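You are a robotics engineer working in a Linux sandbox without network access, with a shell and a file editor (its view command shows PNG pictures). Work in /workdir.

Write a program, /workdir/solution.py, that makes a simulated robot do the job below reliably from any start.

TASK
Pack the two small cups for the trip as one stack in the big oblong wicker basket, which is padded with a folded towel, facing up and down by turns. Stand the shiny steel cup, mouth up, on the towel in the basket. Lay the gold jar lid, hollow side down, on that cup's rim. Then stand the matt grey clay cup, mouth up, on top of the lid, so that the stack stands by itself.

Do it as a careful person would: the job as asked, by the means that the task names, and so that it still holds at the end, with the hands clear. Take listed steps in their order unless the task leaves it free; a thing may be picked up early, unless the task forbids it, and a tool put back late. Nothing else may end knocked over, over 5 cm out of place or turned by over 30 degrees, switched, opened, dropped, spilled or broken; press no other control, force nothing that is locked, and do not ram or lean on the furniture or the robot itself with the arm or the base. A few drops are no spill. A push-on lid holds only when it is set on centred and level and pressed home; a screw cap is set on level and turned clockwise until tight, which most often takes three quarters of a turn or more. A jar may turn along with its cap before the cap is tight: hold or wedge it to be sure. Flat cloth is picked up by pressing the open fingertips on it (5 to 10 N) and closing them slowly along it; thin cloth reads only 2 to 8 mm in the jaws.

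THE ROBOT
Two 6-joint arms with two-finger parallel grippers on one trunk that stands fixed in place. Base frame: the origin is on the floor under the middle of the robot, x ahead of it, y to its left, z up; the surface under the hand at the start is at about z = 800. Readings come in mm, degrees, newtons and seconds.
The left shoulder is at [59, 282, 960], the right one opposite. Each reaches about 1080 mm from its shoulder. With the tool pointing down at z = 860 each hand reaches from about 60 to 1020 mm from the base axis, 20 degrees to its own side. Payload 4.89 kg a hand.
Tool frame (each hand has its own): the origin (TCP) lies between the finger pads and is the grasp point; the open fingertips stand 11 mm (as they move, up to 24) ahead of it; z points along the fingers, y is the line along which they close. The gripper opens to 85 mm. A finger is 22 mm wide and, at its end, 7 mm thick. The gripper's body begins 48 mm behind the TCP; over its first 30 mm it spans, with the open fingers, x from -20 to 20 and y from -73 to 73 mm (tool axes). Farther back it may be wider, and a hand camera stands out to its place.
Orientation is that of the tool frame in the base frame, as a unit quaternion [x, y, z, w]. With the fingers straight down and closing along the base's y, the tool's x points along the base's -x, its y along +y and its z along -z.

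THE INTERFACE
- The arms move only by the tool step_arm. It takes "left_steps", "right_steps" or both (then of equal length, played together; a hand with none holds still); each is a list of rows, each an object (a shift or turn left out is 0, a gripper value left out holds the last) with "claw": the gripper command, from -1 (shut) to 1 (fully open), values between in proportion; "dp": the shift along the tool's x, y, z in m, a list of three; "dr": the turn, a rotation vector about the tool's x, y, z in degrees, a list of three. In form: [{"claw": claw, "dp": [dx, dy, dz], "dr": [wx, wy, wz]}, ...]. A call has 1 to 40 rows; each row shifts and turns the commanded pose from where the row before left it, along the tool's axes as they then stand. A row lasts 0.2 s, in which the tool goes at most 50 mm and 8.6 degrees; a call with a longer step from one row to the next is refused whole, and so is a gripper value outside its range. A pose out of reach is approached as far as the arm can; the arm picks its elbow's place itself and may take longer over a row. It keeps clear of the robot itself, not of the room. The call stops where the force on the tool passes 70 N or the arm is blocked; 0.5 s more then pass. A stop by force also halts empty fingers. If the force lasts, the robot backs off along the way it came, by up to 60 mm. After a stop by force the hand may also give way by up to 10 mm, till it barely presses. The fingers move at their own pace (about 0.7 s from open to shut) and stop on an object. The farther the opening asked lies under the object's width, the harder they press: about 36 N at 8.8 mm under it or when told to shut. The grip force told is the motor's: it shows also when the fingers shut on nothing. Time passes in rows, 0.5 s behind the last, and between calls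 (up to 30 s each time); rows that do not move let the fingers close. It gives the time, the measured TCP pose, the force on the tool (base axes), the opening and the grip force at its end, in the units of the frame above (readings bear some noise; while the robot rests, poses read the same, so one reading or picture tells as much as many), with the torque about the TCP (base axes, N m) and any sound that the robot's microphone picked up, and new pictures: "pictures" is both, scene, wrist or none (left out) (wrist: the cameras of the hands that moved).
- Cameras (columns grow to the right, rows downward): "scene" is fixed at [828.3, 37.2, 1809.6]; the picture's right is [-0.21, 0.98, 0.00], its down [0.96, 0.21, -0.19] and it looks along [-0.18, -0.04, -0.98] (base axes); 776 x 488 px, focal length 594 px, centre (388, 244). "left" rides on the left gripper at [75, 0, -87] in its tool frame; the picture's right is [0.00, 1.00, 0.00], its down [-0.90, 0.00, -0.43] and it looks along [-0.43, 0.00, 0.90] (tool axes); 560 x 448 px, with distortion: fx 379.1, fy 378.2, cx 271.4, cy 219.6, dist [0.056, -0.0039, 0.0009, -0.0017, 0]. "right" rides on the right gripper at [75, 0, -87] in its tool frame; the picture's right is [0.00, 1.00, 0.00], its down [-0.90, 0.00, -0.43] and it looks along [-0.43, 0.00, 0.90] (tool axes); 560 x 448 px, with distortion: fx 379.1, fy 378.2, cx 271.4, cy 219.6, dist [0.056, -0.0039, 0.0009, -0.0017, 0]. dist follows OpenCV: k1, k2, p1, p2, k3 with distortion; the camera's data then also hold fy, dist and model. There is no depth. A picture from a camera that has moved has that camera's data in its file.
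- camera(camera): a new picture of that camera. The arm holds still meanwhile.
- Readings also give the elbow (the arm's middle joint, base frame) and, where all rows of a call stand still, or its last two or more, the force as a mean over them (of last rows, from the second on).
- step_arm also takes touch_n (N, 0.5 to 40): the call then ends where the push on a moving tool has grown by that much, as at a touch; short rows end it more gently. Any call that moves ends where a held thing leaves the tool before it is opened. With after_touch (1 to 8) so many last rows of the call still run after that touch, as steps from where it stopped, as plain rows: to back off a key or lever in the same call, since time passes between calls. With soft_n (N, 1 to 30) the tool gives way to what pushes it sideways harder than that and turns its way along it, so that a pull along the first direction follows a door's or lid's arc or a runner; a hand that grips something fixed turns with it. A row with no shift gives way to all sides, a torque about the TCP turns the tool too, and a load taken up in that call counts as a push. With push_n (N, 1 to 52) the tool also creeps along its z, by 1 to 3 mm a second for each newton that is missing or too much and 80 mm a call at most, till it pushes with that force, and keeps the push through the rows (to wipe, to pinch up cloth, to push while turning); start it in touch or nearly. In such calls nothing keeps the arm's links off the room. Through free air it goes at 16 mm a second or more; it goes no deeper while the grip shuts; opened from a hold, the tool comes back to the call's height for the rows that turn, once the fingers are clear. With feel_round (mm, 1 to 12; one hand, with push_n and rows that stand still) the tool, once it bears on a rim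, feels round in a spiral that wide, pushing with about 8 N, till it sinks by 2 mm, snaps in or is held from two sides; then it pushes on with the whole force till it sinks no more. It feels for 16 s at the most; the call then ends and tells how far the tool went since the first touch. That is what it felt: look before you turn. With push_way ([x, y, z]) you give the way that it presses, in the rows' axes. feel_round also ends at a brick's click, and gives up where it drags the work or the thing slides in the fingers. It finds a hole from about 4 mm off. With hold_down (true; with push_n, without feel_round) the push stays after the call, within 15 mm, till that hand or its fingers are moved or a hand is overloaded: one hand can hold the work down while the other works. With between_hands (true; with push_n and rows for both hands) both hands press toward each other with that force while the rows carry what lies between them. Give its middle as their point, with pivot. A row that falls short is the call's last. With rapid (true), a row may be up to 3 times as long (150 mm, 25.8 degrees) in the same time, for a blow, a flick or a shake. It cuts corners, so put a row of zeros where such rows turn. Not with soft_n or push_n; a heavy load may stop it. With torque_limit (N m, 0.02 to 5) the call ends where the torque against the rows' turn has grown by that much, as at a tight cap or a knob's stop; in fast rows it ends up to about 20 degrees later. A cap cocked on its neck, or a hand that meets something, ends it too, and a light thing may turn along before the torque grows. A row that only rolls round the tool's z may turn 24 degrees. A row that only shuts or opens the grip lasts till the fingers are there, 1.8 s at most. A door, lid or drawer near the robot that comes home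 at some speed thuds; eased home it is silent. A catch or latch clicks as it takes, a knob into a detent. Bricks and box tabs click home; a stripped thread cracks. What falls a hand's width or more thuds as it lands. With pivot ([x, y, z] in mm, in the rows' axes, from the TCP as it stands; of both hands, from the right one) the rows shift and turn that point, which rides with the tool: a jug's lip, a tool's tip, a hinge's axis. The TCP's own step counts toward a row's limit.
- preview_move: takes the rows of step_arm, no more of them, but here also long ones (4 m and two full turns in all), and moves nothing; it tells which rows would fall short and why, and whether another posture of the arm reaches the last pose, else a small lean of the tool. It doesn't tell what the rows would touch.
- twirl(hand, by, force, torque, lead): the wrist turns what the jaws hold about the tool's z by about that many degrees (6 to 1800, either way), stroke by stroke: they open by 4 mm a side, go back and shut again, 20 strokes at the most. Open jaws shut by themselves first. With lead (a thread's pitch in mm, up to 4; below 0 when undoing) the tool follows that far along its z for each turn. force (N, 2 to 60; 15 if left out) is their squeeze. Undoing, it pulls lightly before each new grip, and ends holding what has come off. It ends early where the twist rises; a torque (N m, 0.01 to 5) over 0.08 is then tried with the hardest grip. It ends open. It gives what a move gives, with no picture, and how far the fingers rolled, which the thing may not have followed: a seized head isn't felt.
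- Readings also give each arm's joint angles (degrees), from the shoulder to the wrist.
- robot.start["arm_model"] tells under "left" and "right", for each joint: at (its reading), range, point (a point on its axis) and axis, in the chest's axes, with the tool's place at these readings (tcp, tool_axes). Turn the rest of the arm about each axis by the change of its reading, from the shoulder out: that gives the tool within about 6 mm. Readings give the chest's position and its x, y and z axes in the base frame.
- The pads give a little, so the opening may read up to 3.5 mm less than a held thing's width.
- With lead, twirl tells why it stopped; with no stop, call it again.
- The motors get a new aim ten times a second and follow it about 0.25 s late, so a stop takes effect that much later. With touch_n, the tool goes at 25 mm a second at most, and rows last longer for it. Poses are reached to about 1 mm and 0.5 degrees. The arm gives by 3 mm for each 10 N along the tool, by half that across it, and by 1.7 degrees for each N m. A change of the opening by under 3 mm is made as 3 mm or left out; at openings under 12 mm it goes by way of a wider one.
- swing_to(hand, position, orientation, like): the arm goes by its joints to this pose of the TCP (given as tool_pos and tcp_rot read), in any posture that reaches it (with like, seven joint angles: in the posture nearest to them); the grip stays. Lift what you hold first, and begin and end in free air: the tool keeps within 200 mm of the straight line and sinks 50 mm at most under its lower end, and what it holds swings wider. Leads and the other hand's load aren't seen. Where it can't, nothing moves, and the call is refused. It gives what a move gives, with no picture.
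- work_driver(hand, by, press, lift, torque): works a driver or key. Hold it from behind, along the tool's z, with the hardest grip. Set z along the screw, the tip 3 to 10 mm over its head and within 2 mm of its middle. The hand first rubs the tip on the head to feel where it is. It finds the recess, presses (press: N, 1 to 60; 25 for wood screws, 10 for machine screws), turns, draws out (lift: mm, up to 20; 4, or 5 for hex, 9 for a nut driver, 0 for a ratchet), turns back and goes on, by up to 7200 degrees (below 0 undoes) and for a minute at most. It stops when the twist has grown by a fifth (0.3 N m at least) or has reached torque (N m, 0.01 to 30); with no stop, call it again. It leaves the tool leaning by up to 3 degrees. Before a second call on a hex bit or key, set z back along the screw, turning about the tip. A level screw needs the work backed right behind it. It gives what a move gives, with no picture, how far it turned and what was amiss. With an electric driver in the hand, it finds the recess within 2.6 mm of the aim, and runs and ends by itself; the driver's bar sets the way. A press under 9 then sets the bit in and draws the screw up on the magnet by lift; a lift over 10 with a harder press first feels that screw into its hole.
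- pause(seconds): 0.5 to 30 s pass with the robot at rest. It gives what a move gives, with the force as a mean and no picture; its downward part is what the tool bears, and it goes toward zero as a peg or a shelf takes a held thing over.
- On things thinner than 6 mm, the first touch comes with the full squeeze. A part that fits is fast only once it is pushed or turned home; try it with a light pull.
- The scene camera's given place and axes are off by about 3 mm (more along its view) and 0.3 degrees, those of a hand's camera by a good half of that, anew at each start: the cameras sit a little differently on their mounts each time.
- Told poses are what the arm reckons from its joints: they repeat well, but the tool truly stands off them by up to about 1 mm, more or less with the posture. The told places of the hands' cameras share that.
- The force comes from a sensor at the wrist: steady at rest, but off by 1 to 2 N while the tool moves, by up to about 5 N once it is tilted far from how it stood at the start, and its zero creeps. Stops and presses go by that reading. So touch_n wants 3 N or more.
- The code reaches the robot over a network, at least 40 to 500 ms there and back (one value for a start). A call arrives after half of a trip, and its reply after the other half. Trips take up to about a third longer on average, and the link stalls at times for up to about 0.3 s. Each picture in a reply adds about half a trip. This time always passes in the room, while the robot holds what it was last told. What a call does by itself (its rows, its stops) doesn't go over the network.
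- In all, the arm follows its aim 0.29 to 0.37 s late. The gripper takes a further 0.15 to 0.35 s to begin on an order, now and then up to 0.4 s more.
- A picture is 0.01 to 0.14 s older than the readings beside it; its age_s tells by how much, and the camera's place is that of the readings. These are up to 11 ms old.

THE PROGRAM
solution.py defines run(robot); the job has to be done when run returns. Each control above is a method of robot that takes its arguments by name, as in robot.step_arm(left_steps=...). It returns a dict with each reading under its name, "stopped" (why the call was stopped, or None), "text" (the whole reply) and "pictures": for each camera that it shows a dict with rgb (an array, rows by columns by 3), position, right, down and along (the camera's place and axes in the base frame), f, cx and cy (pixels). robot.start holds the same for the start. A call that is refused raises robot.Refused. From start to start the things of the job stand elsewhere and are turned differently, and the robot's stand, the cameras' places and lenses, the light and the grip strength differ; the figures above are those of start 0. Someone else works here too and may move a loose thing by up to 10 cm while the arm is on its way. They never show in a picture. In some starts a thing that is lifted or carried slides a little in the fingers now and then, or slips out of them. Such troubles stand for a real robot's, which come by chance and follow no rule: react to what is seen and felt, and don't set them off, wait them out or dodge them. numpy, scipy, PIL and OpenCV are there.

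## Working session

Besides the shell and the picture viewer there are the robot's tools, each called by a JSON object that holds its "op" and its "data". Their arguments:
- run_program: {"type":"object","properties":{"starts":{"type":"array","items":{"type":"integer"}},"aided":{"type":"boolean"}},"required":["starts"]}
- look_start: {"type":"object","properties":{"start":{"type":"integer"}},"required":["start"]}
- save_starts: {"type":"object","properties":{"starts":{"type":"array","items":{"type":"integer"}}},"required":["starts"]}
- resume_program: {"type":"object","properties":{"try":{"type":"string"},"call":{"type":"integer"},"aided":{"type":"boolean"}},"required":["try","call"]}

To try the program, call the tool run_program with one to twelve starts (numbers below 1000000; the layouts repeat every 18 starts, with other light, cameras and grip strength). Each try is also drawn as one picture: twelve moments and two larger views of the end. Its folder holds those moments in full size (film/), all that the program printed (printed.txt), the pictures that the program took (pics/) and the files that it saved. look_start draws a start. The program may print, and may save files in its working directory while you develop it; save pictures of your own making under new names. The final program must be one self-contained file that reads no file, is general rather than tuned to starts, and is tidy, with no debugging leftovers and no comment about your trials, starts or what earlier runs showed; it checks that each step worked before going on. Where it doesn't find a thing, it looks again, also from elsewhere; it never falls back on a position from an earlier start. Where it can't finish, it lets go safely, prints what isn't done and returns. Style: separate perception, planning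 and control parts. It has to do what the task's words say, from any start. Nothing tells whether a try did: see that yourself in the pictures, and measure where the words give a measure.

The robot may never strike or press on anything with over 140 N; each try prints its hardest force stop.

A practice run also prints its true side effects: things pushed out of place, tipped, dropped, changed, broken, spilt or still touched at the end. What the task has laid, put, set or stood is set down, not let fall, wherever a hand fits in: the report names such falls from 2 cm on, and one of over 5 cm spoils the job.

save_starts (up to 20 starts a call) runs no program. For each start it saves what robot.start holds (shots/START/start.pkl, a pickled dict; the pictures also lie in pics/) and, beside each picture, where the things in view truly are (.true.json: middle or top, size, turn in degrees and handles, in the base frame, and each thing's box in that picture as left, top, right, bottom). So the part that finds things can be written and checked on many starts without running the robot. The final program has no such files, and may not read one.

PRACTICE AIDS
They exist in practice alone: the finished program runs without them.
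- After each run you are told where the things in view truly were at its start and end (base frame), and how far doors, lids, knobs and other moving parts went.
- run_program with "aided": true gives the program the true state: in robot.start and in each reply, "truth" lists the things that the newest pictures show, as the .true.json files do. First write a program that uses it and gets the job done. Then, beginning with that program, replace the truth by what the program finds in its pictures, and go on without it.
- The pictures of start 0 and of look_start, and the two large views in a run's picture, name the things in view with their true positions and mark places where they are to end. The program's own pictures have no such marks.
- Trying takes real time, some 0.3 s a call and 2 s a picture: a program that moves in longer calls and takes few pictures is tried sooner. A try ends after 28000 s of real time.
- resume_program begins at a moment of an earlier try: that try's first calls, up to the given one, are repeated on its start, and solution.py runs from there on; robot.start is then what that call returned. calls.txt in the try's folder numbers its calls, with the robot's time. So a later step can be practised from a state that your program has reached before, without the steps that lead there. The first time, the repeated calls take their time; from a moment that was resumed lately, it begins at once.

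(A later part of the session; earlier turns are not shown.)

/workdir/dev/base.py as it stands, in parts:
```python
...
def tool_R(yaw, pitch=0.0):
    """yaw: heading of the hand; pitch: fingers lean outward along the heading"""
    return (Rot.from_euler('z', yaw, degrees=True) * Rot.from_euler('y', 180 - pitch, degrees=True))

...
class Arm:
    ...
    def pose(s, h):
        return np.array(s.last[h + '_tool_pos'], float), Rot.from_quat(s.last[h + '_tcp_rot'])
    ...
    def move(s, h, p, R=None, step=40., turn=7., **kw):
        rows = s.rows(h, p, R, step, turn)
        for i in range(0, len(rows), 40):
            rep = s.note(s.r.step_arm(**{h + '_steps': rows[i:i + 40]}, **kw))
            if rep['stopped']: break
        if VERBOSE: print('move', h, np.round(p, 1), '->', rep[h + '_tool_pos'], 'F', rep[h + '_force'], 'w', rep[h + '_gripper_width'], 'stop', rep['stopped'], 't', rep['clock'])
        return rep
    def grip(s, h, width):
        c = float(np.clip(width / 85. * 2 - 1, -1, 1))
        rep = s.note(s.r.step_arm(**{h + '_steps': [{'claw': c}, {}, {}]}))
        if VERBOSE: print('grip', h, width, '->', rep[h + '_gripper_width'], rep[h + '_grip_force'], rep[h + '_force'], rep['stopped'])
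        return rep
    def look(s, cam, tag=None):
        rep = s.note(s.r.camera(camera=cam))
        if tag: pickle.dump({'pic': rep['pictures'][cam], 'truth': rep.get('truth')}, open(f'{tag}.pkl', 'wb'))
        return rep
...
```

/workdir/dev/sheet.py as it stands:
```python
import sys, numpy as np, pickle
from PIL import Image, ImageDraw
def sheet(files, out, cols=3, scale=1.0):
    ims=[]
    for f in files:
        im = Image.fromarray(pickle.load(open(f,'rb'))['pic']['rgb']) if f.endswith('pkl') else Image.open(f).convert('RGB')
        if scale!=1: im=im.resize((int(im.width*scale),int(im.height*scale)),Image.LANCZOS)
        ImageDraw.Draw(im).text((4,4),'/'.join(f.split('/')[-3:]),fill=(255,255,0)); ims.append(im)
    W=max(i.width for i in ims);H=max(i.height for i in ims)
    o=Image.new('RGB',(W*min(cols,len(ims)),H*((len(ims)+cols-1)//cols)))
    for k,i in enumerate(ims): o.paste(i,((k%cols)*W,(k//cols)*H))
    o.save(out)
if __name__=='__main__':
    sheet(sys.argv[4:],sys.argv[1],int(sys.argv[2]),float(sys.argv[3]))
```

{"op": "run_program", "data": {"starts": [0], "aided": true}}

```text
start 0: the program ran to its end; ended at 339 s after 209 calls; force stops 0; side effects: none; picture: runs/008_start0/film.png
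truly, at the start (base frame, mm): dosing cup middle [850.0, -50.0, 830.0], turned 0.0 degrees; folded tea towel middle [800.0, 230.0, 816.0], turned 0.0 degrees; lid middle [750.0, -30.0, 807.0], turned 0.0 degrees; unfired clay cup middle [850.0, -150.0, 828.0], turned 0.0 degrees; banding wheel head middle [557.0, 270.0, 885.0], turned to -0.0 degrees (shut 0.0, open 360.0); banding wheel middle [550.0, 270.0, 830.0], turned 90.0 degrees; stapler arm middle [470.0, -319.0, 841.0], turned to -0.0 degrees (shut 0.0, open 9.0); plain terracotta pot middle [500.0, 430.0, 846.0], turned 0.0 degrees; cone of red wool middle [690.0, 470.0, 865.0], turned 0.0 degrees; wicker basket middle [800.0, 230.0, 865.0], turned 90.0 degrees; stapler middle [470.0, -320.0, 816.0], turned 90.0 degrees; tape dispenser middle [570.0, -320.0, 836.0], turned 95.0 degrees; card reader middle [620.0, -183.0, 827.0], turned 90.0 degrees; slip brush middle [453.0, 130.0, 804.0], turned 0.0 degrees; card reader five key middle [661.0, -183.0, 831.0], slid to -0.0 (shut 0.0, open 2.0); white slip tin middle [650.0, 50.0, 809.0], turned 0.0 degrees
truly, at the end (base frame, mm): dosing cup middle [872.0, -89.0, 830.0], turned -15.0 degrees; folded tea towel middle [800.0, 230.0, 816.0], turned 0.0 degrees; lid middle [872.0, -88.0, 859.0], turned 23.0 degrees; unfired clay cup middle [850.0, -152.0, 828.0], turned -2.0 degrees; calculator plus key middle [873.0, -224.0, 824.0], slid to -0.0 (shut 0.0, open 3.0); calculator minus key middle [842.0, -224.0, 824.0], slid to -0.0 (shut 0.0, open 3.0); calculator times key middle [811.0, -223.0, 824.0], slid to -0.0 (shut 0.0, open 3.0); banding wheel head middle [557.0, 270.0, 885.0], turned to -0.0 degrees (shut 0.0, open 360.0); calculator equals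 key middle [873.0, -255.0, 824.0], slid to -0.0 (shut 0.0, open 3.0); calculator 3 key middle [842.0, -255.0, 824.0], slid to -0.0 (shut 0.0, open 3.0); calculator double zero key middle [873.0, -286.0, 824.0], slid to -0.0 (shut 0.0, open 3.0); calculator 2 key middle [842.0, -286.0, 824.0], slid to -0.0 (shut 0.0, open 3.0); desk calculator middle [800.0, -270.0, 816.0], turned 90.0 degrees; banding wheel middle [550.0, 270.0, 830.0], turned 90.0 degrees; calculator 0 key middle [873.0, -317.0, 824.0], slid to -0.0 (shut 0.0, open 3.0); calculator 1 key middle [842.0, -317.0, 824.0], slid to -0.0 (shut 0.0, open 3.0)
truly, parts that move: banding wheel head turns from 0 (shut) to 360 (open) degrees: -0 at the start, -0 to -0 on the way, -0 at the end; stapler arm turns from 0 (shut) to 9 (open) degrees: -0 at the start, -0 to -0 on the way, -0 at the end; card reader five key slides from 0 (shut) to 2 (open) mm: -0 at the start, -0 to -0 on the way, -0 at the end; card reader enter key slides from 0 (shut) to 2 (open) mm: -0 at the start, -0 to -0 on the way, -0 at the end; card reader cancel key slides from 0 (shut) to 2 (open) mm: -0 at the start, -0 to -0 on the way, -0 at the end; calculator clear key slides from 0 (shut) to 3 (open) mm: -0 at the start, -0 to -0 on the way, -0 at the end; calculator times key slides from 0 (shut) to 3 (open) mm: -0 at the start, -0 to -0 on the way, -0 at the end; calculator minus key slides from 0 (shut) to 3 (open) mm: -0 at the start, -0 to -0 on the way, -0 at the end
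cup 21 lid 4 8.5/8.6:0 6.9/7.1:0 6.8/0.0:34
cup 6 lid 78 10.2/1.4:60
cup 25 lid 67 11.6/1.0:69
cup 24 lid 0 13.5/1.0:76
cup 2 lid 70 12.9/1.0:76
cup 1 lid 3 11.0/1.0:78
cup 18 lid 85 12.3/1.0:78
cup 7 lid 74 12.0/0.0:78
cup 24 lid 65 10.8/0.0:78
cup 21 lid 61 12.0/0.0:83
cup 19 lid 84 11.6/0.0:83
cup 5 lid 7 11.8/0.0:83
cup 14 lid 15 13.4/1.4:83
cup 11 lid 77 11.9/1.0:83
cup 17 lid 83 11.7/0.0:85
cup 11 lid 76 12.3/1.0:85
```

```bash
cd /workdir; cat > dev/e7.py <<'EOF'
S, L, C, T = 'dosing cup', 'lid', 'unfired clay cup', 'folded tea towel'
def run(robot):
    a = Arm(robot); h = 'right'
    def P(nm): return np.array(a.truth[nm]['centre'], float)
    steel, home = P(S), P(L)
    rng = np.random.default_rng(2)
    out = []
    def put(d):
        t = steel + R.apply([0, 1, 0]) * d
        a.move(h, [t[0], t[1], 889], R); a.move(h, [t[0], t[1], 874], R, step=1, touch_n=3)
        return a.pose(h)[0]
    for trial in range(22):
        R = tool_R(rng.uniform(0, 45), 0)
        p = P(L); a.grip(h, 80)
        a.move(h, [p[0], p[1], 900], R); a.move(h, [p[0], p[1], 823], R); a.grip(h, 55)
        a.move(h, [p[0], p[1], 895], R)
        yaw = rng.uniform(-20, 20); R = tool_R(yaw, 0)
        line = ''
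        for d in (13, 9.5, 8, 7, 6, 5, 4, 3, 2):
            q = put(d)
            a.grip(h, 70); a.look(h, f't{trial}_d{d}')
            tilt = a.truth[L]['tilt']
            if d == 13: line = f'c{(yaw + 90 - a.truth[S]["yaw"]) % 25.71:.0f} l{(yaw + 90 - a.truth[L]["yaw"]) % 90:.0f} 13:{tilt}'; last = 13
            real = (q - steel) @ R.apply([0, 1, 0]); steel = P(S)
            if tilt > 2: line += f' ok {last:.1f} tip {real:.1f}:{tilt}'; break
            last = real
            a.grip(h, 55); a.move(h, [q[0], q[1], 889], R)
        a.grip(h, 80); a.move(h, [steel[0], steel[1], 930], R); a.look(h, f'tipped{trial}')
        R = tool_R(yaw + 90, 0); p = P(L)
        a.move(h, [p[0], p[1], 930], R); a.look(h, f'tippedb{trial}'); a.move(h, [p[0], p[1], 881], R); a.grip(h, 55)
        a.move(h, [p[0], p[1], 930], R); a.move(h, [home[0], home[1], 930], R); a.move(h, [home[0], home[1], 860], R)
        a.move(h, [home[0], home[1], 815], R, step=4, touch_n=3); a.grip(h, 80); a.move(h, [home[0], home[1], 930], R); a.look(h); steel = P(S)
        out.append(line)
        if P(L)[2] > 810 or a.truth[L]['tilt'] > 3: out.append(f'recovery failed {a.truth[L]}'); break
    print('\n'.join(out))
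EOF
cat dev/base.py dev/e7.py > solution.py
```

```text
(no output)
```

{"op": "run_program", "data": {"starts": [0], "aided": true}}

```text
start 0: the program ran to its end; ended at 1841 s after 1274 calls; force stops 0; side effects: none; picture: runs/009_start0/film.png
truly, at the start (base frame, mm): dosing cup middle [850.0, -50.0, 830.0], turned 0.0 degrees; folded tea towel middle [800.0, 230.0, 816.0], turned 0.0 degrees; lid middle [750.0, -30.0, 807.0], turned 0.0 degrees; unfired clay cup middle [850.0, -150.0, 828.0], turned 0.0 degrees; banding wheel head middle [557.0, 270.0, 885.0], turned to -0.0 degrees (shut 0.0, open 360.0); banding wheel middle [550.0, 270.0, 830.0], turned 90.0 degrees; stapler arm middle [470.0, -319.0, 841.0], turned to -0.0 degrees (shut 0.0, open 9.0); plain terracotta pot middle [500.0, 430.0, 846.0], turned 0.0 degrees; cone of red wool middle [690.0, 470.0, 865.0], turned 0.0 degrees; wicker basket middle [800.0, 230.0, 865.0], turned 90.0 degrees; stapler middle [470.0, -320.0, 816.0], turned 90.0 degrees; tape dispenser middle [570.0, -320.0, 836.0], turned 95.0 degrees; card reader middle [620.0, -183.0, 827.0], turned 90.0 degrees; slip brush middle [453.0, 130.0, 804.0], turned 0.0 degrees; card reader five key middle [661.0, -183.0, 831.0], slid to -0.0 (shut 0.0, open 2.0); white slip tin middle [650.0, 50.0, 809.0], turned 0.0 degrees
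truly, at the end (base frame, mm): dosing cup middle [854.0, -50.0, 830.0], turned 0.0 degrees; folded tea towel middle [800.0, 230.0, 816.0], turned 0.0 degrees; lid middle [755.0, -22.0, 807.0], turned -148.0 degrees; unfired clay cup middle [850.0, -150.0, 828.0], turned 0.0 degrees; white slip tin middle [650.0, 50.0, 809.0], turned 0.0 degrees; banding wheel head middle [557.0, 270.0, 885.0], turned to -0.0 degrees (shut 0.0, open 360.0); card reader enter key middle [693.0, -166.0, 825.0], slid to -0.0 (shut 0.0, open 2.0); card reader five key middle [661.0, -183.0, 831.0], slid to -0.0 (shut 0.0, open 2.0); card reader cancel key middle [693.0, -199.0, 825.0], slid to -0.0 (shut 0.0, open 2.0); calculator clear key middle [780.0, -223.0, 824.0], slid to -0.0 (shut 0.0, open 3.0); calculator times key middle [811.0, -223.0, 824.0], slid to -0.0 (shut 0.0, open 3.0); card reader middle [620.0, -183.0, 827.0], turned 90.0 degrees; calculator minus key middle [842.0, -224.0, 824.0], slid to -0.0 (shut 0.0, open 3.0); sheet of wrapping paper middle [540.0, -50.0, 800.0], its own corners [[663.0, -146.0, 800.0], [656.0, 54.0, 800.0], [417.0, 46.0, 801.0], [424.0, -154.0, 800.0]], 100% lying open; banding wheel middle [550.0, 270.0, 830.0], turned 90.0 degrees; calculator 9 key middle [780.0, -254.0, 824.0], slid to -0.0 (shut 0.0, open 3.0)
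truly, parts that move: banding wheel head turns from 0 (shut) to 360 (open) degrees: -0 at the start, -0 to -0 on the way, -0 at the end; stapler arm turns from 0 (shut) to 9 (open) degrees: -0 at the start, -0 to -0 on the way, -0 at the end; card reader five key slides from 0 (shut) to 2 (open) mm: -0 at the start, -0 to -0 on the way, -0 at the end; card reader enter key slides from 0 (shut) to 2 (open) mm: -0 at the start, -0 to -0 on the way, -0 at the end; card reader cancel key slides from 0 (shut) to 2 (open) mm: -0 at the start, -0 to -0 on the way, -0 at the end; calculator clear key slides from 0 (shut) to 3 (open) mm: -0 at the start, -0 to -0 on the way, -0 at the end; calculator times key slides from 0 (shut) to 3 (open) mm: -0 at the start, -0 to -0 on the way, -0 at the end; calculator minus key slides from 0 (shut) to 3 (open) mm: -0 at the start, -0 to -0 on the way, -0 at the end
c5 l12 13:1 ok 4.1 tip 3.1:9
c22 l60 13:1 ok 6.1 tip 5.1:40
c22 l24 13:1 ok 2.7 tip 2.0:18
c21 l27 13:1 ok 5.6 tip 4.1:13
c19 l57 13:1 ok 4.7 tip 3.8:17
c25 l71 13:1 ok 7.1 tip 6.1:8
c20 l15 13:1 ok 4.7 tip 4.0:14
c18 l24 13:2 ok 4.0 tip 2.7:17
c20 l67 13:1 ok 7.0 tip 5.8:8
c0 l75 13:1 ok 4.5 tip 4.5:23
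c13 l12 13:1 ok 5.0 tip 4.0:38
c24 l60 13:1 ok 5.0 tip 3.6:21
c5 l67 13:1 ok 5.8 tip 4.9:13
c21 l68 13:1 ok 2.0 tip 2.2:17
c23 l60 13:1 ok 6.0 tip 4.8:15
c3 l81 13:1 ok 9.9 tip 8.0:36
c1 l3 13:1 ok 3.4 tip 1.7:24
c9 l4 13:1 ok 6.2 tip 5.3:10
c17 l32 13:1 ok 10.1 tip 8.1:36
c10 l69 13:1 ok 4.5 tip 2.7:21
c17 l24 13:1 ok 3.6 tip 3.1:13
c13 l57 13:1 ok 2.7 tip 1.9:27
```

```bash
cd /workdir; cat > tmp/geo.py <<'EOF'
import numpy as np
D=[(5,12,4.1,3.1),(22,60,6.1,5.1),(22,24,2.7,2.0),(21,27,5.6,4.1),(19,57,4.7,3.8),(25,71,7.1,6.1),(20,15,4.7,4.0),(18,24,4.0,2.7),(20,67,7.0,5.8),(0,75,4.5,4.5),(13,12,5,4),(24,60,5,3.6),(5,67,5.8,4.9),(21,68,2,2.2),(23,60,6,4.8),(3,81,9.9,8),(1,3,3.4,1.7),(9,4,6.2,5.3),(17,32,10.1,8.1),(10,69,4.5,2.7),(17,24,3.6,3.1),(13,57,2.7,1.9),(21,4,7.1,6.8)]
t=np.radians(np.arange(0,360,.5))
def rad(a,R,N,ph):
    s=2*np.pi/N; return R*np.cos(s/2)/np.cos((a-ph)%s-s/2)
def stable(d,Ri,Nl,c,l):
    r=rad(t,30.5,Nl,-np.radians(l)); x=d+r*np.cos(t); y=r*np.sin(t)
    on=np.hypot(x,y)>rad(np.arctan2(y,x),Ri,14,-np.radians(c))
    a=t[on]
    if len(a)<2: return False
    return np.max(np.diff(np.r_[a,a[0]+2*np.pi]))<np.pi
def thr(Ri,Nl,c,l):
    for d in np.arange(14,0,-.25):
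        if not stable(d,Ri,Nl,c,l): return d
    return 0
obs=np.array([(a+b)/2 for _,_,a,b in D])
for Nl in (12,16,20,24,200):
    for Ri in (31,31.5,32):
        p=np.array([thr(Ri,Nl,c,l) for c,l,_,_ in D])
        al=[thr(Ri,Nl,c,l) for c in np.arange(0,26,2.) for l in np.linspace(0,360/Nl,8)]
        print(Nl,Ri,'mean',p.mean().round(1),'corr',np.corrcoef(p,obs)[0,1].round(2),'range',min(al),max(al))
print(obs.mean())
EOF
python3 tmp/geo.py 2>/dev/null; cd runs/009_start0; python3 ../../dev/sheet.py ../../tmp/a.png 4 0.7 t15_d9.5.pkl t15_d8.pkl tipped15.pkl tippedb15.pkl t18_d13.pkl t18_d9.5.pkl t18_d8.pkl tipped5.pkl
```

```text
12 31 mean 5.1 corr -0.03 range 0 8.75
12 31.5 mean 8.0 corr -0.19 range 4.75 10.0
12 32 mean 9.8 corr -0.06 range 7.0 11.5
16 31 mean 4.1 corr 0.15 range 0 7.75
16 31.5 mean 7.2 corr 0.29 range 4.5 8.75
16 32 mean 9.3 corr 0.31 range 7.0 10.25
20 31 mean 2.9 corr 0.17 range 0 7.25
20 31.5 mean 7.0 corr 0.12 range 4.5 8.5
20 32 mean 8.9 corr 0.08 range 7.0 9.75
24 31 mean 2.3 corr -0.12 range 0 4.0
24 31.5 mean 6.4 corr 0.02 range 4.5 8.0
24 32 mean 8.6 corr 0.06 range 6.75 9.5
200 31 mean 0.8 corr -0.1 range 0 2.25
200 31.5 mean 5.5 corr 0.05 range 4.5 7.5
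200 32 mean 8.1 corr 0.08 range 6.75 8.75
4.784782608695651
```

View /workdir/tmp/a.png

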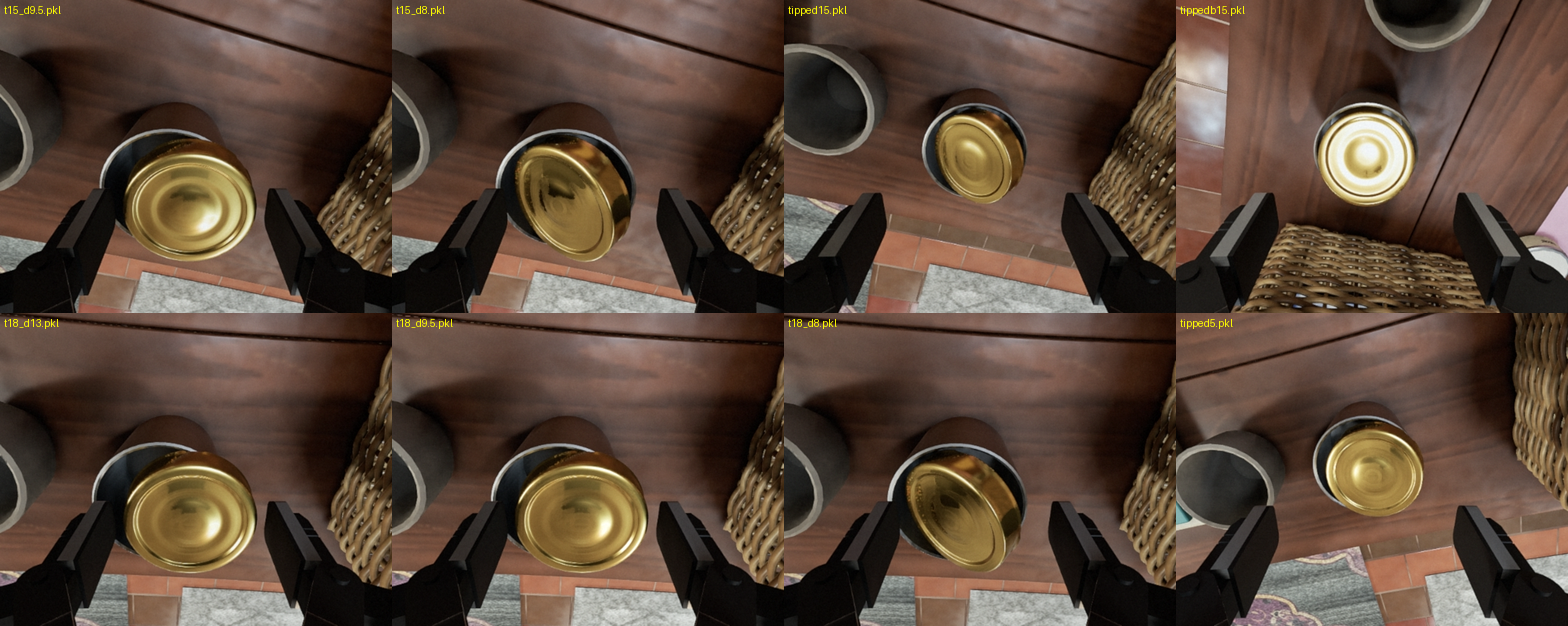

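```bash
cd /workdir && ls dev tmp runs | head -120 && cat dev/p0_head.py && cat dev/p2_plan.py
```

```text
dev:
base.py
e1.py
e2.py
e3.py
e4.py
e5.py
e6.py
e7.py
p0_head.py
p2_plan.py
p3_ctrl.py
sheet.py

runs:
002_start0
003_start0
004_start0
004_start8
005_start0
006_start0
007_start1
007_start12
007_start2
007_start3
007_start4
007_start6
007_start8
007_start9
008_start0
009_start0

tmp:
a.png
geo.py
log.txt
scenes0.png
scenes1.png
scenes2.png
t.py
"""Stack a steel cup, a jar lid and a clay cup on the towel in the wicker basket.

Lengths are in mm and angles in degrees, in the robot's base frame.
"""
from dataclasses import dataclass, replace
from itertools import combinations, product

import cv2
import numpy as np
from scipy.optimize import least_squares
from scipy.spatial import cKDTree
from scipy.spatial.transform import Rotation

UP = np.array([0.0, 0.0, 1.0])
HANDS = ("left", "right")


@dataclass(frozen=True)
class Kind:
    """A round thing of the job."""
    name: str
    radius: float       # of its top
    foot: float         # radius of its underside
    height: float
    overlap: float      # how far the fingertips reach down past its top


STEEL = Kind("steel cup", 34.0, 29.0, 60.0, 27.0)
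LID = Kind("gold lid", 30.5, 30.5, 14.0, 9.0)
CLAY = Kind("clay cup", 34.0, 21.0, 55.0, 22.0)
LAYERS = (STEEL, LID, CLAY)

TABLE_Z = 800.0
TOWEL_RISE = 25.0                       # the towel's top over the table
BASKET_HALF = np.array([180.0, 125.0])  # half length and half width at the rim
BASKET_HEIGHT = 130.0


class Setback(Exception):
    """A step did not work out; the job goes on from a fresh look."""


def unit(v):
    return np.asarray(v, float) / np.linalg.norm(v)


def level_way(degrees):
    return np.array([np.cos(np.radians(degrees)), np.sin(np.radians(degrees)), 0.0])


def at_height(point, z):
    return np.array([point[0], point[1], z], float)


def apart(a, b):
    """Distance between two points as seen from above."""
    return float(np.hypot(a[0] - b[0], a[1] - b[1]))


@dataclass
class Thing:
    """Where a round thing is: the middle of its top, and its axis from foot to top."""
    kind: Kind
    top: np.ndarray
    axis: np.ndarray
    score: float = 1.0

    @property
    def foot(self):
        return self.top - self.kind.height * self.axis

    @property
    def middle(self):
        return self.top - self.kind.height / 2 * self.axis

    @property
    def tilt(self):
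        return float(np.degrees(np.arccos(np.clip(self.axis[2], -1, 1))))

    def rings(self, count=5, around=24):
        """Points on its wall."""
        turn = np.linspace(0, 2 * np.pi, around, endpoint=False)
        a, b = across(self.axis)
        ring = np.outer(np.cos(turn), a) + np.outer(np.sin(turn), b)
        return np.vstack([self.foot + s * self.kind.height * self.axis
                          + ring * (self.kind.foot + np.sqrt(s) * (self.kind.radius - self.kind.foot))
                          for s in np.linspace(0, 1, count)])


def across(axis):
    """Two unit vectors at right angles to the axis and to each other."""
    a = unit(np.cross([0.0, 1.0, 0.0] if abs(axis[1]) < 0.9 else [1.0, 0.0, 0.0], axis))
    return a, np.cross(axis, a)


@dataclass
class Basket:
    centre: np.ndarray
    yaw: float
    towel: np.ndarray   # middle of the towel's top

    def local(self, points):
        d = np.asarray(points, float)[..., :2] - self.centre[:2]
        return np.stack([d @ level_way(self.yaw)[:2], d @ level_way(self.yaw + 90)[:2]], -1)

    def outside(self, points):
        """How far points lie outside the rim, seen from above; negative within it."""
        over = np.abs(self.local(points)) - BASKET_HALF
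        return np.linalg.norm(np.maximum(over, 0), axis=-1) + np.minimum(over.max(-1), 0)

    def walls(self):
        """Points on the rim and on the walls, which slope inward toward the floor."""
        side = np.linspace(-1, 1, 40)
        outline = np.vstack([np.c_[side, np.full(40, s)] for s in (-1, 1)]
                            + [np.c_[np.full(40, s), side] for s in (-1, 1)])
        axes = np.array([level_way(self.yaw), level_way(self.yaw + 90)])
        rings = [(BASKET_HEIGHT, 0.0), (BASKET_HEIGHT, 14.0)]
        rings += [(z, 7 + 0.17 * (BASKET_HEIGHT - z)) for z in np.arange(10, BASKET_HEIGHT, 10)]
        return np.vstack([at_height(self.centre, TABLE_Z + z) + (outline * (BASKET_HALF - inset)) @ axes
                          for z, inset in rings])


# ======================================================================== planning

TRAVEL_Z = TABLE_Z + BASKET_HEIGHT + 18     # the lowest point of hand and load on long ways
OPEN = 85.0


def tool_turn(heading, pitch):
    """Fingers down, closing across the heading and leaning along it by the pitch."""
    return Rotation.from_euler("yz", [180 - pitch, heading], degrees=True)


def tip_lead(opening):
    """How far the fingertips stand ahead of the TCP."""
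    return float(np.interp(opening, [0, 40, 60, 72, 85], [24, 22, 19, 15.6, 11]))


def grip_point(thing, pitch):
    """The TCP's place for a grip from above on an upright thing."""
    kind = thing.kind
    lead = tip_lead(2 * kind.radius) / np.cos(np.radians(pitch))
    point = thing.top + (lead - kind.overlap) * UP
    if kind is LID:     # its edge has to meet the middle of the leaning fingertips
        return point, -lead * np.sin(np.radians(pitch)) * 0.8
    return point, 0.0


class Reach:
    """Which poses an arm can take, and where its parts then are."""

    def __init__(self, start, hand):
        model = start["arm_model"][hand]
        joints, axes = np.array(model["point"]), np.array(model["axis"])
        normal = axes[1]

        def in_plane(v):
            return np.linalg.norm(v - (v @ normal) * normal)

        self.base = np.array(start["chest position"]) + joints[0] @ np.array(start["chest axes"])
        self.offset = float((joints[5] - joints[0]) @ normal)
        self.span = in_plane(joints[3] - joints[1]) + in_plane(joints[4] - joints[3])
        self.wrist = abs(float((joints[6] - joints[5]) @ axes[5]))
        self.tool = abs(float((np.array(model["tcp"]) - joints[5]) @ axes[6]))

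    def heading(self, point):
        """The heading of the arm's plane when its last joint is over the point."""
        d = np.asarray(point)[:2] - self.base[:2]
        return float(np.degrees(np.arctan2(d[1], d[0])
                                - np.arcsin(np.clip(self.offset / np.linalg.norm(d), -1, 1))))

    def wrist_points(self, point, turn):
        along = turn.apply(UP)
        last = point - self.tool * along
        normal = level_way(self.heading(last) + 90)
        middle = last - self.wrist * unit(np.cross(along, normal))
        return np.array([last, middle, middle - self.offset * normal])

    def spare(self, point, turn):
        """By how much the arm could still stretch in this pose."""
        return self.span - float(np.linalg.norm(self.wrist_points(point, turn)[2] - self.base))

    def within(self, point, turn, spare=15.0):
        """The point, drawn level toward the shoulder as far as needed to be reached."""
        point = np.array(point, float)
        for _ in range(12):
            lack = spare - self.spare(point, turn)
            if lack <= 0:
                break
            point -= (lack + 0.5) * level_way(self.heading(point))
        return point


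def hand_spheres(opening):
    """The hand's outline as spheres (x, y, z, radius) in the tool frame."""
    half, lead = opening / 2, tip_lead(opening)
    spheres = [(x, s * (half + 4), z, 5) for s in (-1, 1) for x in (-6, 6)
               for z in (lead - 5, lead - 18, lead - 30)]
    spheres += [(0, s * (half + 12), z, 19) for s in (-1, 1) for z in (lead - 48, lead - 66, lead - 84)]
    spheres += [(0, 0, z, 42) for z in (-90, -120, -160, -200)]
    spheres += [(75, 0, -98, 22), (-42, 0, -95, 25)]
    return np.array(spheres, float)


class Room:
    """What the hand has to keep clear of."""

    def __init__(self, basket, things):
        self.basket = basket
        self.tree = cKDTree(np.vstack([basket.walls()] + [t.rings() for t in things]))

    def clearance(self, reach, point, turn, opening=OPEN):
        spheres = hand_spheres(opening)
        centres = np.vstack([point + turn.apply(spheres[:, :3]), reach.wrist_points(point, turn)])
        radii = np.r_[spheres[:, 3], 60, 60, 60]
        gaps = self.tree.query(centres)[0] - radii
        over_table = (centres[:, 2] - radii - TABLE_Z)[radii > 19]
        return float(min(gaps.min(), over_table.min() - 10))


@dataclass
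class Stance:
    """A pose of the hand at a thing, and how poor a choice it is."""
    point: np.ndarray
    heading: float
    pitch: float
    cost: float

    @property
    def turn(self):
        return tool_turn(self.heading, self.pitch)

    def backed(self, distance):
        return self.point - distance * self.turn.apply(UP)


def plan_stance(reach, room, thing, pitch, rise=70.0, avoid=()):
    """The best heading to grip or set down a thing at this pitch, or None."""
    middle, shift = grip_point(thing, pitch)
    best = None
    for swing in range(-90, 91, 10):
        heading = reach.heading(middle) + swing
        if any(abs((heading - other + 90) % 180 - 90) < 25 for other in avoid):
            continue
        stance = Stance(middle + shift * level_way(heading), heading, pitch, 0.0)
        turn = stance.turn
        poses = [stance.point + 12 * UP, stance.backed(rise / 2), stance.backed(rise)]
        spare = min(reach.spare(p, turn) for p in poses)
        if spare < 8:
            continue
        gap = min(room.clearance(reach, p, turn) for p in [stance.point] + poses[1:])
        if gap < 3:
            continue
        stance.cost = pitch + 0.08 * abs(swing) + 1.5 * max(0, 22 - gap) + 0.6 * max(0, 30 - spare)
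        if best is None or stance.cost < best.cost:
            best = stance
    return best


def plan_carry(reach, room, thing, target, max_pitch=45, avoid=()):
    """Stances for gripping a thing and for setting it down as the target, or None.

    Both have the same pitch, so that the thing stays upright.
    """
    best = None
    for pitch in range(0, max_pitch + 1, 5):
        if best and 2 * pitch > best[0].cost + best[1].cost:
            break
        take = plan_stance(reach, room, thing, pitch, avoid=avoid)
        put = take and plan_stance(reach, room, target, pitch, max(70.0, TRAVEL_Z - target.foot[2]))
        if put and (best is None or take.cost + put.cost < best[0].cost + best[1].cost):
            best = take, put
    return best
```

```bash
cd /workdir && cat dev/p3_ctrl.py && cat dev/e6.py && cat dev/sheet.py && nproc && free -g
```

```text
# ======================================================================== control

class Hand:
    """One arm, moved to poses in the base frame."""

    def __init__(self, robot, side):
        self.robot, self.side = robot, side
        self.reach = Reach(robot.start, side)
        self.reading = robot.start
        self.aim = self.point, self.turn    # the commanded pose, from which rows count

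    @property
    def point(self):
        return np.array(self.reading[f"{self.side}_tool_pos"], float)

    @property
    def turn(self):
        return Rotation.from_quat(self.reading[f"{self.side}_tcp_rot"])

    @property
    def opening(self):
        return float(self.reading[f"{self.side}_gripper_width"])

    def _play(self, rows, **options):
        self.reading = self.robot.step_arm(**{f"{self.side}_steps": rows}, **options)
        return self.reading["stopped"]

    def move(self, point, turn=None, pace=40.0, touch=None):
        """Go straight to a pose, `pace` mm a row. Gives why it stopped early, or None."""
        start, first = self.aim
        turn = first if turn is None else turn
        way, twist = point - start, (first.inv() * turn).as_rotvec(degrees=True)
        count = int(np.ceil(max(1, np.linalg.norm(way) / pace, np.linalg.norm(twist) / min(7, pace / 5))))
        rows = [{"dp": ((first * Rotation.from_rotvec(twist * i / count, degrees=True)).inv()
                        .apply(way / count) / 1000).tolist(), "dr": (twist / count).tolist()}
                for i in range(count)]
        options = {"touch_n": touch} if touch else {}
        stopped = None
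        for i in range(0, count, 40):
            stopped = stopped or self._play(rows[i:i + 40], **options)
        if stopped or np.linalg.norm(self.point - point) > 3:
            self.aim = self.point, self.turn
            return stopped or "fell short"
        self.aim = np.array(point, float), turn
        return None

    def set_opening(self, opening):
        self._play([{"claw": 2 * opening / OPEN - 1}])
        self._play([{}])

    def look(self):
        return View(self.robot.camera(camera=self.side)["pictures"][self.side], self.opening)


import pickle
NAME = {STEEL: 'dosing cup', LID: 'lid', CLAY: 'unfired clay cup'}
LOG = open('log.txt', 'w')
def log(*a): print(*a, file=LOG, flush=True)
class View:
    def __init__(s, p, o): pass
class Spy:
    def __init__(s, robot):
        s.r = robot; s.start = robot.start; s.truth = {t['name']: t for t in robot.start['truth']}; s.n = 0; s.last = robot.start; s.tag = ''
    def step_arm(s, **k):
        s.last = rep = s.r.step_arm(**k); h = 'left' if 'left_steps' in k else 'right'
        log('  ', rep['clock'], h, len(k[h + '_steps']), rep[h + '_tool_pos'], rep[h + '_gripper_width'], rep[h + '_grip_force'], rep[h + '_force'], (rep['stopped'] or '')[:60], 'HEARD' if 'heard' in rep['text'] else '')
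        return rep
    def camera(s, camera):
        rep = s.r.camera(camera=camera); s.n += 1
        for t in rep['truth']: s.truth[t['name']] = t
        pickle.dump({'pic': rep['pictures'][camera], 'truth': dict(s.truth), 'seen': [t['name'] for t in rep['truth']], 'cam': camera, 'read': {k: v for k, v in s.last.items() if k.startswith(camera)}}, open(f'{s.n:03d}_{camera}_{s.tag}.pkl', 'wb'))
        log('   LOOK', s.n, s.tag, [(t['name'][:6], t['centre'], t['tilt']) for t in rep['truth'] if t['name'] in NAME.values()])
        return rep
def run(robot):
    spy = Spy(robot); hands = {h: Hand(spy, h) for h in HANDS}; L, R = hands['left'], hands['right']
    def look(h, tag): spy.tag = tag; h.look()
    def get(k):
        t = spy.truth[NAME[k]]; return Thing(k, np.array(t['centre']) + k.height / 2 * UP, UP, t['tilt'])
    def park(h):
        sgn = 1 if h.side == 'left' else -1
        if h.point[2] < 990: h.move(h.reach.within(at_height(h.point, 1000), h.turn))
        h.move(np.array([480, 400 * sgn, 1100.]), tool_turn(0, 0))
    park(R); park(L)
    for h, sgn in ((R, -1), (L, 1)):
        for x, y, z, pitch in ((520, 230, 1100, -10), (760, 250, 1080, -10), (700, 40, 1100, -10)):
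            h.move(np.array([x, y * sgn, z], float), tool_turn(0, pitch)); look(h, 'survey')
        park(h)
    tw = np.array(spy.truth['folded tea towel']['centre']); basket = Basket(tw, 90, at_height(tw, 825))
    spot = at_height(tw + [-225, -290, 0], 800)
    def carry(h, k, foot, plan_max):
        th = get(k); room = Room(basket, [get(o) for o in LAYERS if o is not k and LAYERS.index(o) > LAYERS.index(k)])
        target = Thing(k, foot + k.height * UP, UP)
        plan = plan_carry(h.reach, room, th, target, plan_max)
        if plan is None: return None
        take, put = plan; log('PLAN', h.side, k.name, take, put)
        park(R if h is L else L)
        h.set_opening(OPEN)
        if h.point[2] < 970: h.move(h.reach.within(at_height(h.point, 975), h.turn))
        h.move(h.reach.within(at_height(take.backed(70), 975), take.turn), take.turn); look(h, 'high')
        for d in (70, 35, 0):
            st = h.move(take.backed(d), take.turn, pace=20 if d == 70 else 5, touch=None if d == 70 else 4); look(h, f'near{d}')
            if st or apart(get(k).top, th.top) > 3:
                log('!!!! MOVED', k.name, d, th.top, get(k).top, st); h.move(take.backed(70)); return False
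        h.set_opening(2 * k.radius - 14)
        def go(p, t=None, tag=None, pace=25):
            st = h.move(p, t, pace=pace)
            if tag: look(h, tag); log('   in hand', np.round(h.turn.inv().apply(get(k).middle - h.point), 1), get(k).score)
            if st or h.opening < 2 * k.radius - 9:
                robot.pause(seconds=1.5); h.set_opening(OPEN); look(h, 'lost'); spy.camera('scene')
                log('!!!! LOST', h.side, k.name, 'tcp', h.point, st, spy.truth[NAME[k]]['centre'], 'tilt', spy.truth[NAME[k]]['tilt']); return False
            return True
        lift = take.point[2] - th.foot[2]
        z = (TRAVEL_Z if basket.outside(foot) < 0 else 875) + lift
        if not go(take.point + 12 * UP, tag='lifted', pace=6): return False
        if not go(h.reach.within(at_height(take.point, z), take.turn)): return False
        if not go(h.reach.within(at_height(put.point, z), put.turn), put.turn, 'above'): return False
        if not go(put.point + 14 * UP, tag='before'): return False
        st = h.move(put.point - 15 * UP, pace=1.5, touch=3); look(h, 'touch')
        h.set_opening(OPEN); h.move(put.backed(70), pace=15); look(h, 'after')
        h.move(h.reach.within(at_height(put.backed(70), 1020), h.turn)); look(h, 'afterhigh')
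        return True
    side = None
    for k in LAYERS:
        for attempt in range(7):
            if get(k).score > 12: log('!!!! TIPPED', k.name); return
            below = basket.towel if k is STEEL else get(LAYERS[LAYERS.index(k) - 1]).top + {LID: 6.5, CLAY: 3.5}[k] * level_way(70)
            ok = carry(L, k, below, 20)
            if ok: break
            if ok is None and carry(R, k, spot, 45) is None: log('!!!! NO PLAN'); return
    park(L); spy.camera('scene')
    log('!!!! END', [(spy.truth[n]['centre'], spy.truth[n]['tilt']) for n in NAME.values()])
import sys, numpy as np, pickle
from PIL import Image, ImageDraw
def sheet(files, out, cols=3, scale=1.0):
    ims=[]
    for f in files:
        im = Image.fromarray(pickle.load(open(f,'rb'))['pic']['rgb']) if f.endswith('pkl') else Image.open(f).convert('RGB')
        if scale!=1: im=im.resize((int(im.width*scale),int(im.height*scale)),Image.LANCZOS)
        ImageDraw.Draw(im).text((4,4),'/'.join(f.split('/')[-3:]),fill=(255,255,0)); ims.append(im)
    W=max(i.width for i in ims);H=max(i.height for i in ims)
    o=Image.new('RGB',(W*min(cols,len(ims)),H*((len(ims)+cols-1)//cols)))
    for k,i in enumerate(ims): o.paste(i,((k%cols)*W,(k//cols)*H))
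    o.save(out)
if __name__=='__main__':
    sheet(sys.argv[4:],sys.argv[1],int(sys.argv[2]),float(sys.argv[3]))
2
               total        used        free      shared  buff/cache   available
Mem:               3           0           3           0           0           3
Swap:              0           0           0
```

```bash
cd /workdir && ls runs/007_start3 runs/007_start2 && python3 dev/sheet.py tmp/a.png 3 0.9 runs/007_start3/00[1-6]*.pkl && python3 - <<'E'
import pickle
d=pickle.load(open('runs/007_start3/001_right_survey.pkl','rb'))
print({k:v for k,v in d['pic'].items() if k!='rgb'})
print(d['truth'].keys()); print(d['truth']['lid']); print(d['read'])
s=pickle.load(open('shots/3/start.pkl','rb'))
print(s.keys()); print({k:v for k,v in s['pictures']['scene'].items() if k!='rgb'})
E
```

```text
runs/007_start2:
001_right_survey.pkl
002_right_survey.pkl
003_right_survey.pkl
004_left_survey.pkl
005_left_survey.pkl
006_left_survey.pkl
007_right_high.pkl
008_right_near70.pkl
009_right_near35.pkl
010_right_near0.pkl
011_right_lifted.pkl
012_right_above.pkl
013_right_before.pkl
014_right_touch.pkl
015_right_after.pkl
016_right_afterhigh.pkl
017_left_high.pkl
018_left_near70.pkl
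019_left_near35.pkl
020_left_near0.pkl
021_left_lifted.pkl
022_left_above.pkl
023_left_before.pkl
024_left_touch.pkl
025_left_after.pkl
026_left_afterhigh.pkl
027_left_high.pkl
028_left_near70.pkl
029_left_near35.pkl
030_left_near0.pkl
031_left_lifted.pkl
032_left_above.pkl
033_left_before.pkl
034_left_touch.pkl
035_left_after.pkl
036_left_afterhigh.pkl
037_right_high.pkl
038_right_near70.pkl
039_right_near35.pkl
040_right_near0.pkl
041_right_lifted.pkl
042_right_lost.pkl
043_scene_lost.pkl
calls.txt
film
film.png
log.txt
pics
printed.txt
solution.py

runs/007_start3:
001_right_survey.pkl
002_right_survey.pkl
003_right_survey.pkl
004_left_survey.pkl
005_left_survey.pkl
006_left_survey.pkl
007_left_high.pkl
008_left_near70.pkl
009_right_high.pkl
010_right_near70.pkl
011_right_near35.pkl
012_right_near0.pkl
013_right_lifted.pkl
014_right_above.pkl
015_right_before.pkl
016_right_touch.pkl
017_right_after.pkl
018_right_afterhigh.pkl
019_left_high.pkl
020_left_near70.pkl
021_left_near35.pkl
022_left_near0.pkl
023_left_lifted.pkl
024_left_above.pkl
025_left_before.pkl
026_left_touch.pkl
027_left_after.pkl
028_left_afterhigh.pkl
029_left_high.pkl
030_left_near70.pkl
031_left_near35.pkl
032_left_near0.pkl
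033_left_lifted.pkl
034_left_above.pkl
035_left_before.pkl
036_left_touch.pkl
037_left_after.pkl
038_left_afterhigh.pkl
039_right_high.pkl
040_right_near70.pkl
041_right_near35.pkl
042_right_near0.pkl
043_right_lifted.pkl
044_right_above.pkl
045_right_before.pkl
046_right_touch.pkl
047_right_after.pkl
048_right_afterhigh.pkl
049_left_high.pkl
050_left_near70.pkl
051_left_near35.pkl
052_left_near0.pkl
053_left_lifted.pkl
054_left_above.pkl
055_left_before.pkl
056_left_touch.pkl
057_left_after.pkl
058_left_afterhigh.pkl
059_scene_afterhigh.pkl
calls.txt
film
film.png
log.txt
pics
printed.txt
solution.py
{'position': array([ 461.3, -229. , 1198.5]), 'right': array([-1.8e-03,  1.0e+00, -3.0e-04]), 'down': array([0.9642, 0.0019, 0.2652]), 'along': array([ 2.652e-01,  2.000e-04, -9.642e-01]), 'f': 379.1, 'cx': 271.4, 'cy': 219.6, 'fy': 378.2, 'dist': array([ 0.056 , -0.0039,  0.0009, -0.0017,  0.    ]), 'model': 'radial', 'age_s': 0.081}
dict_keys(['dosing cup', 'folded tea towel', 'lid', 'unfired clay cup', 'stapler arm', 'banding wheel head', 'stapler', 'tape dispenser', 'card reader', 'card reader five key', 'plain terracotta pot', 'banding wheel', 'card reader cancel key', 'sheet of wrapping paper', 'card reader enter key', 'slip brush', 'spare jar lid', 'spare jar', 'seed bead jar lid', 'seed bead jar'])
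{'name': 'lid', 'centre': [800.0, -80.0, 807.0], 'size': [61.0, 61.0, 14.0], 'yaw': 0.0, 'tilt': 0, 'foot_top_z': [800.0, 814.0]}
{'right_tool_pos': [519.8, -229.7, 1099.8], 'right_tcp_rot': [-0.001, 0.996, -0.002, -0.088], 'right_force': [-0.9, -0.5, -0.5], 'right_moment': [0.07, -0.12, 0.0], 'right_gripper_width': 85.2, 'right_grip_force': 0.1, 'right_joint angles': [6.4, 4.2, 0.0, 90.0, 84.1, 89.1, 6.2], 'right_elbow': [89.9, -409.9, 1384.1], "right joints allow a turn about the tool's z of": [160.0, -180.0]}
dict_keys(['stopped', 'text', 'clock', 'left_tool_pos', 'left_tcp_rot', 'left_force', 'left_moment', 'left_gripper_width', 'left_grip_force', 'left_joint angles', 'left_elbow', 'right_tool_pos', 'right_tcp_rot', 'right_force', 'right_moment', 'right_gripper_width', 'right_grip_force', 'right_joint angles', 'right_elbow', 'chest position', 'chest axes', 'pictures', 'arm_model'])
{'position': array([ 903.6, -155.9, 1790.4]), 'right': array([0.8019, 0.5975, 0.    ]), 'down': array([ 0.566 , -0.7596, -0.3204]), 'along': array([-0.1915,  0.257 , -0.9473]), 'f': 506.8, 'cx': 388.0, 'cy': 244.0, 'age_s': 0.083}
```

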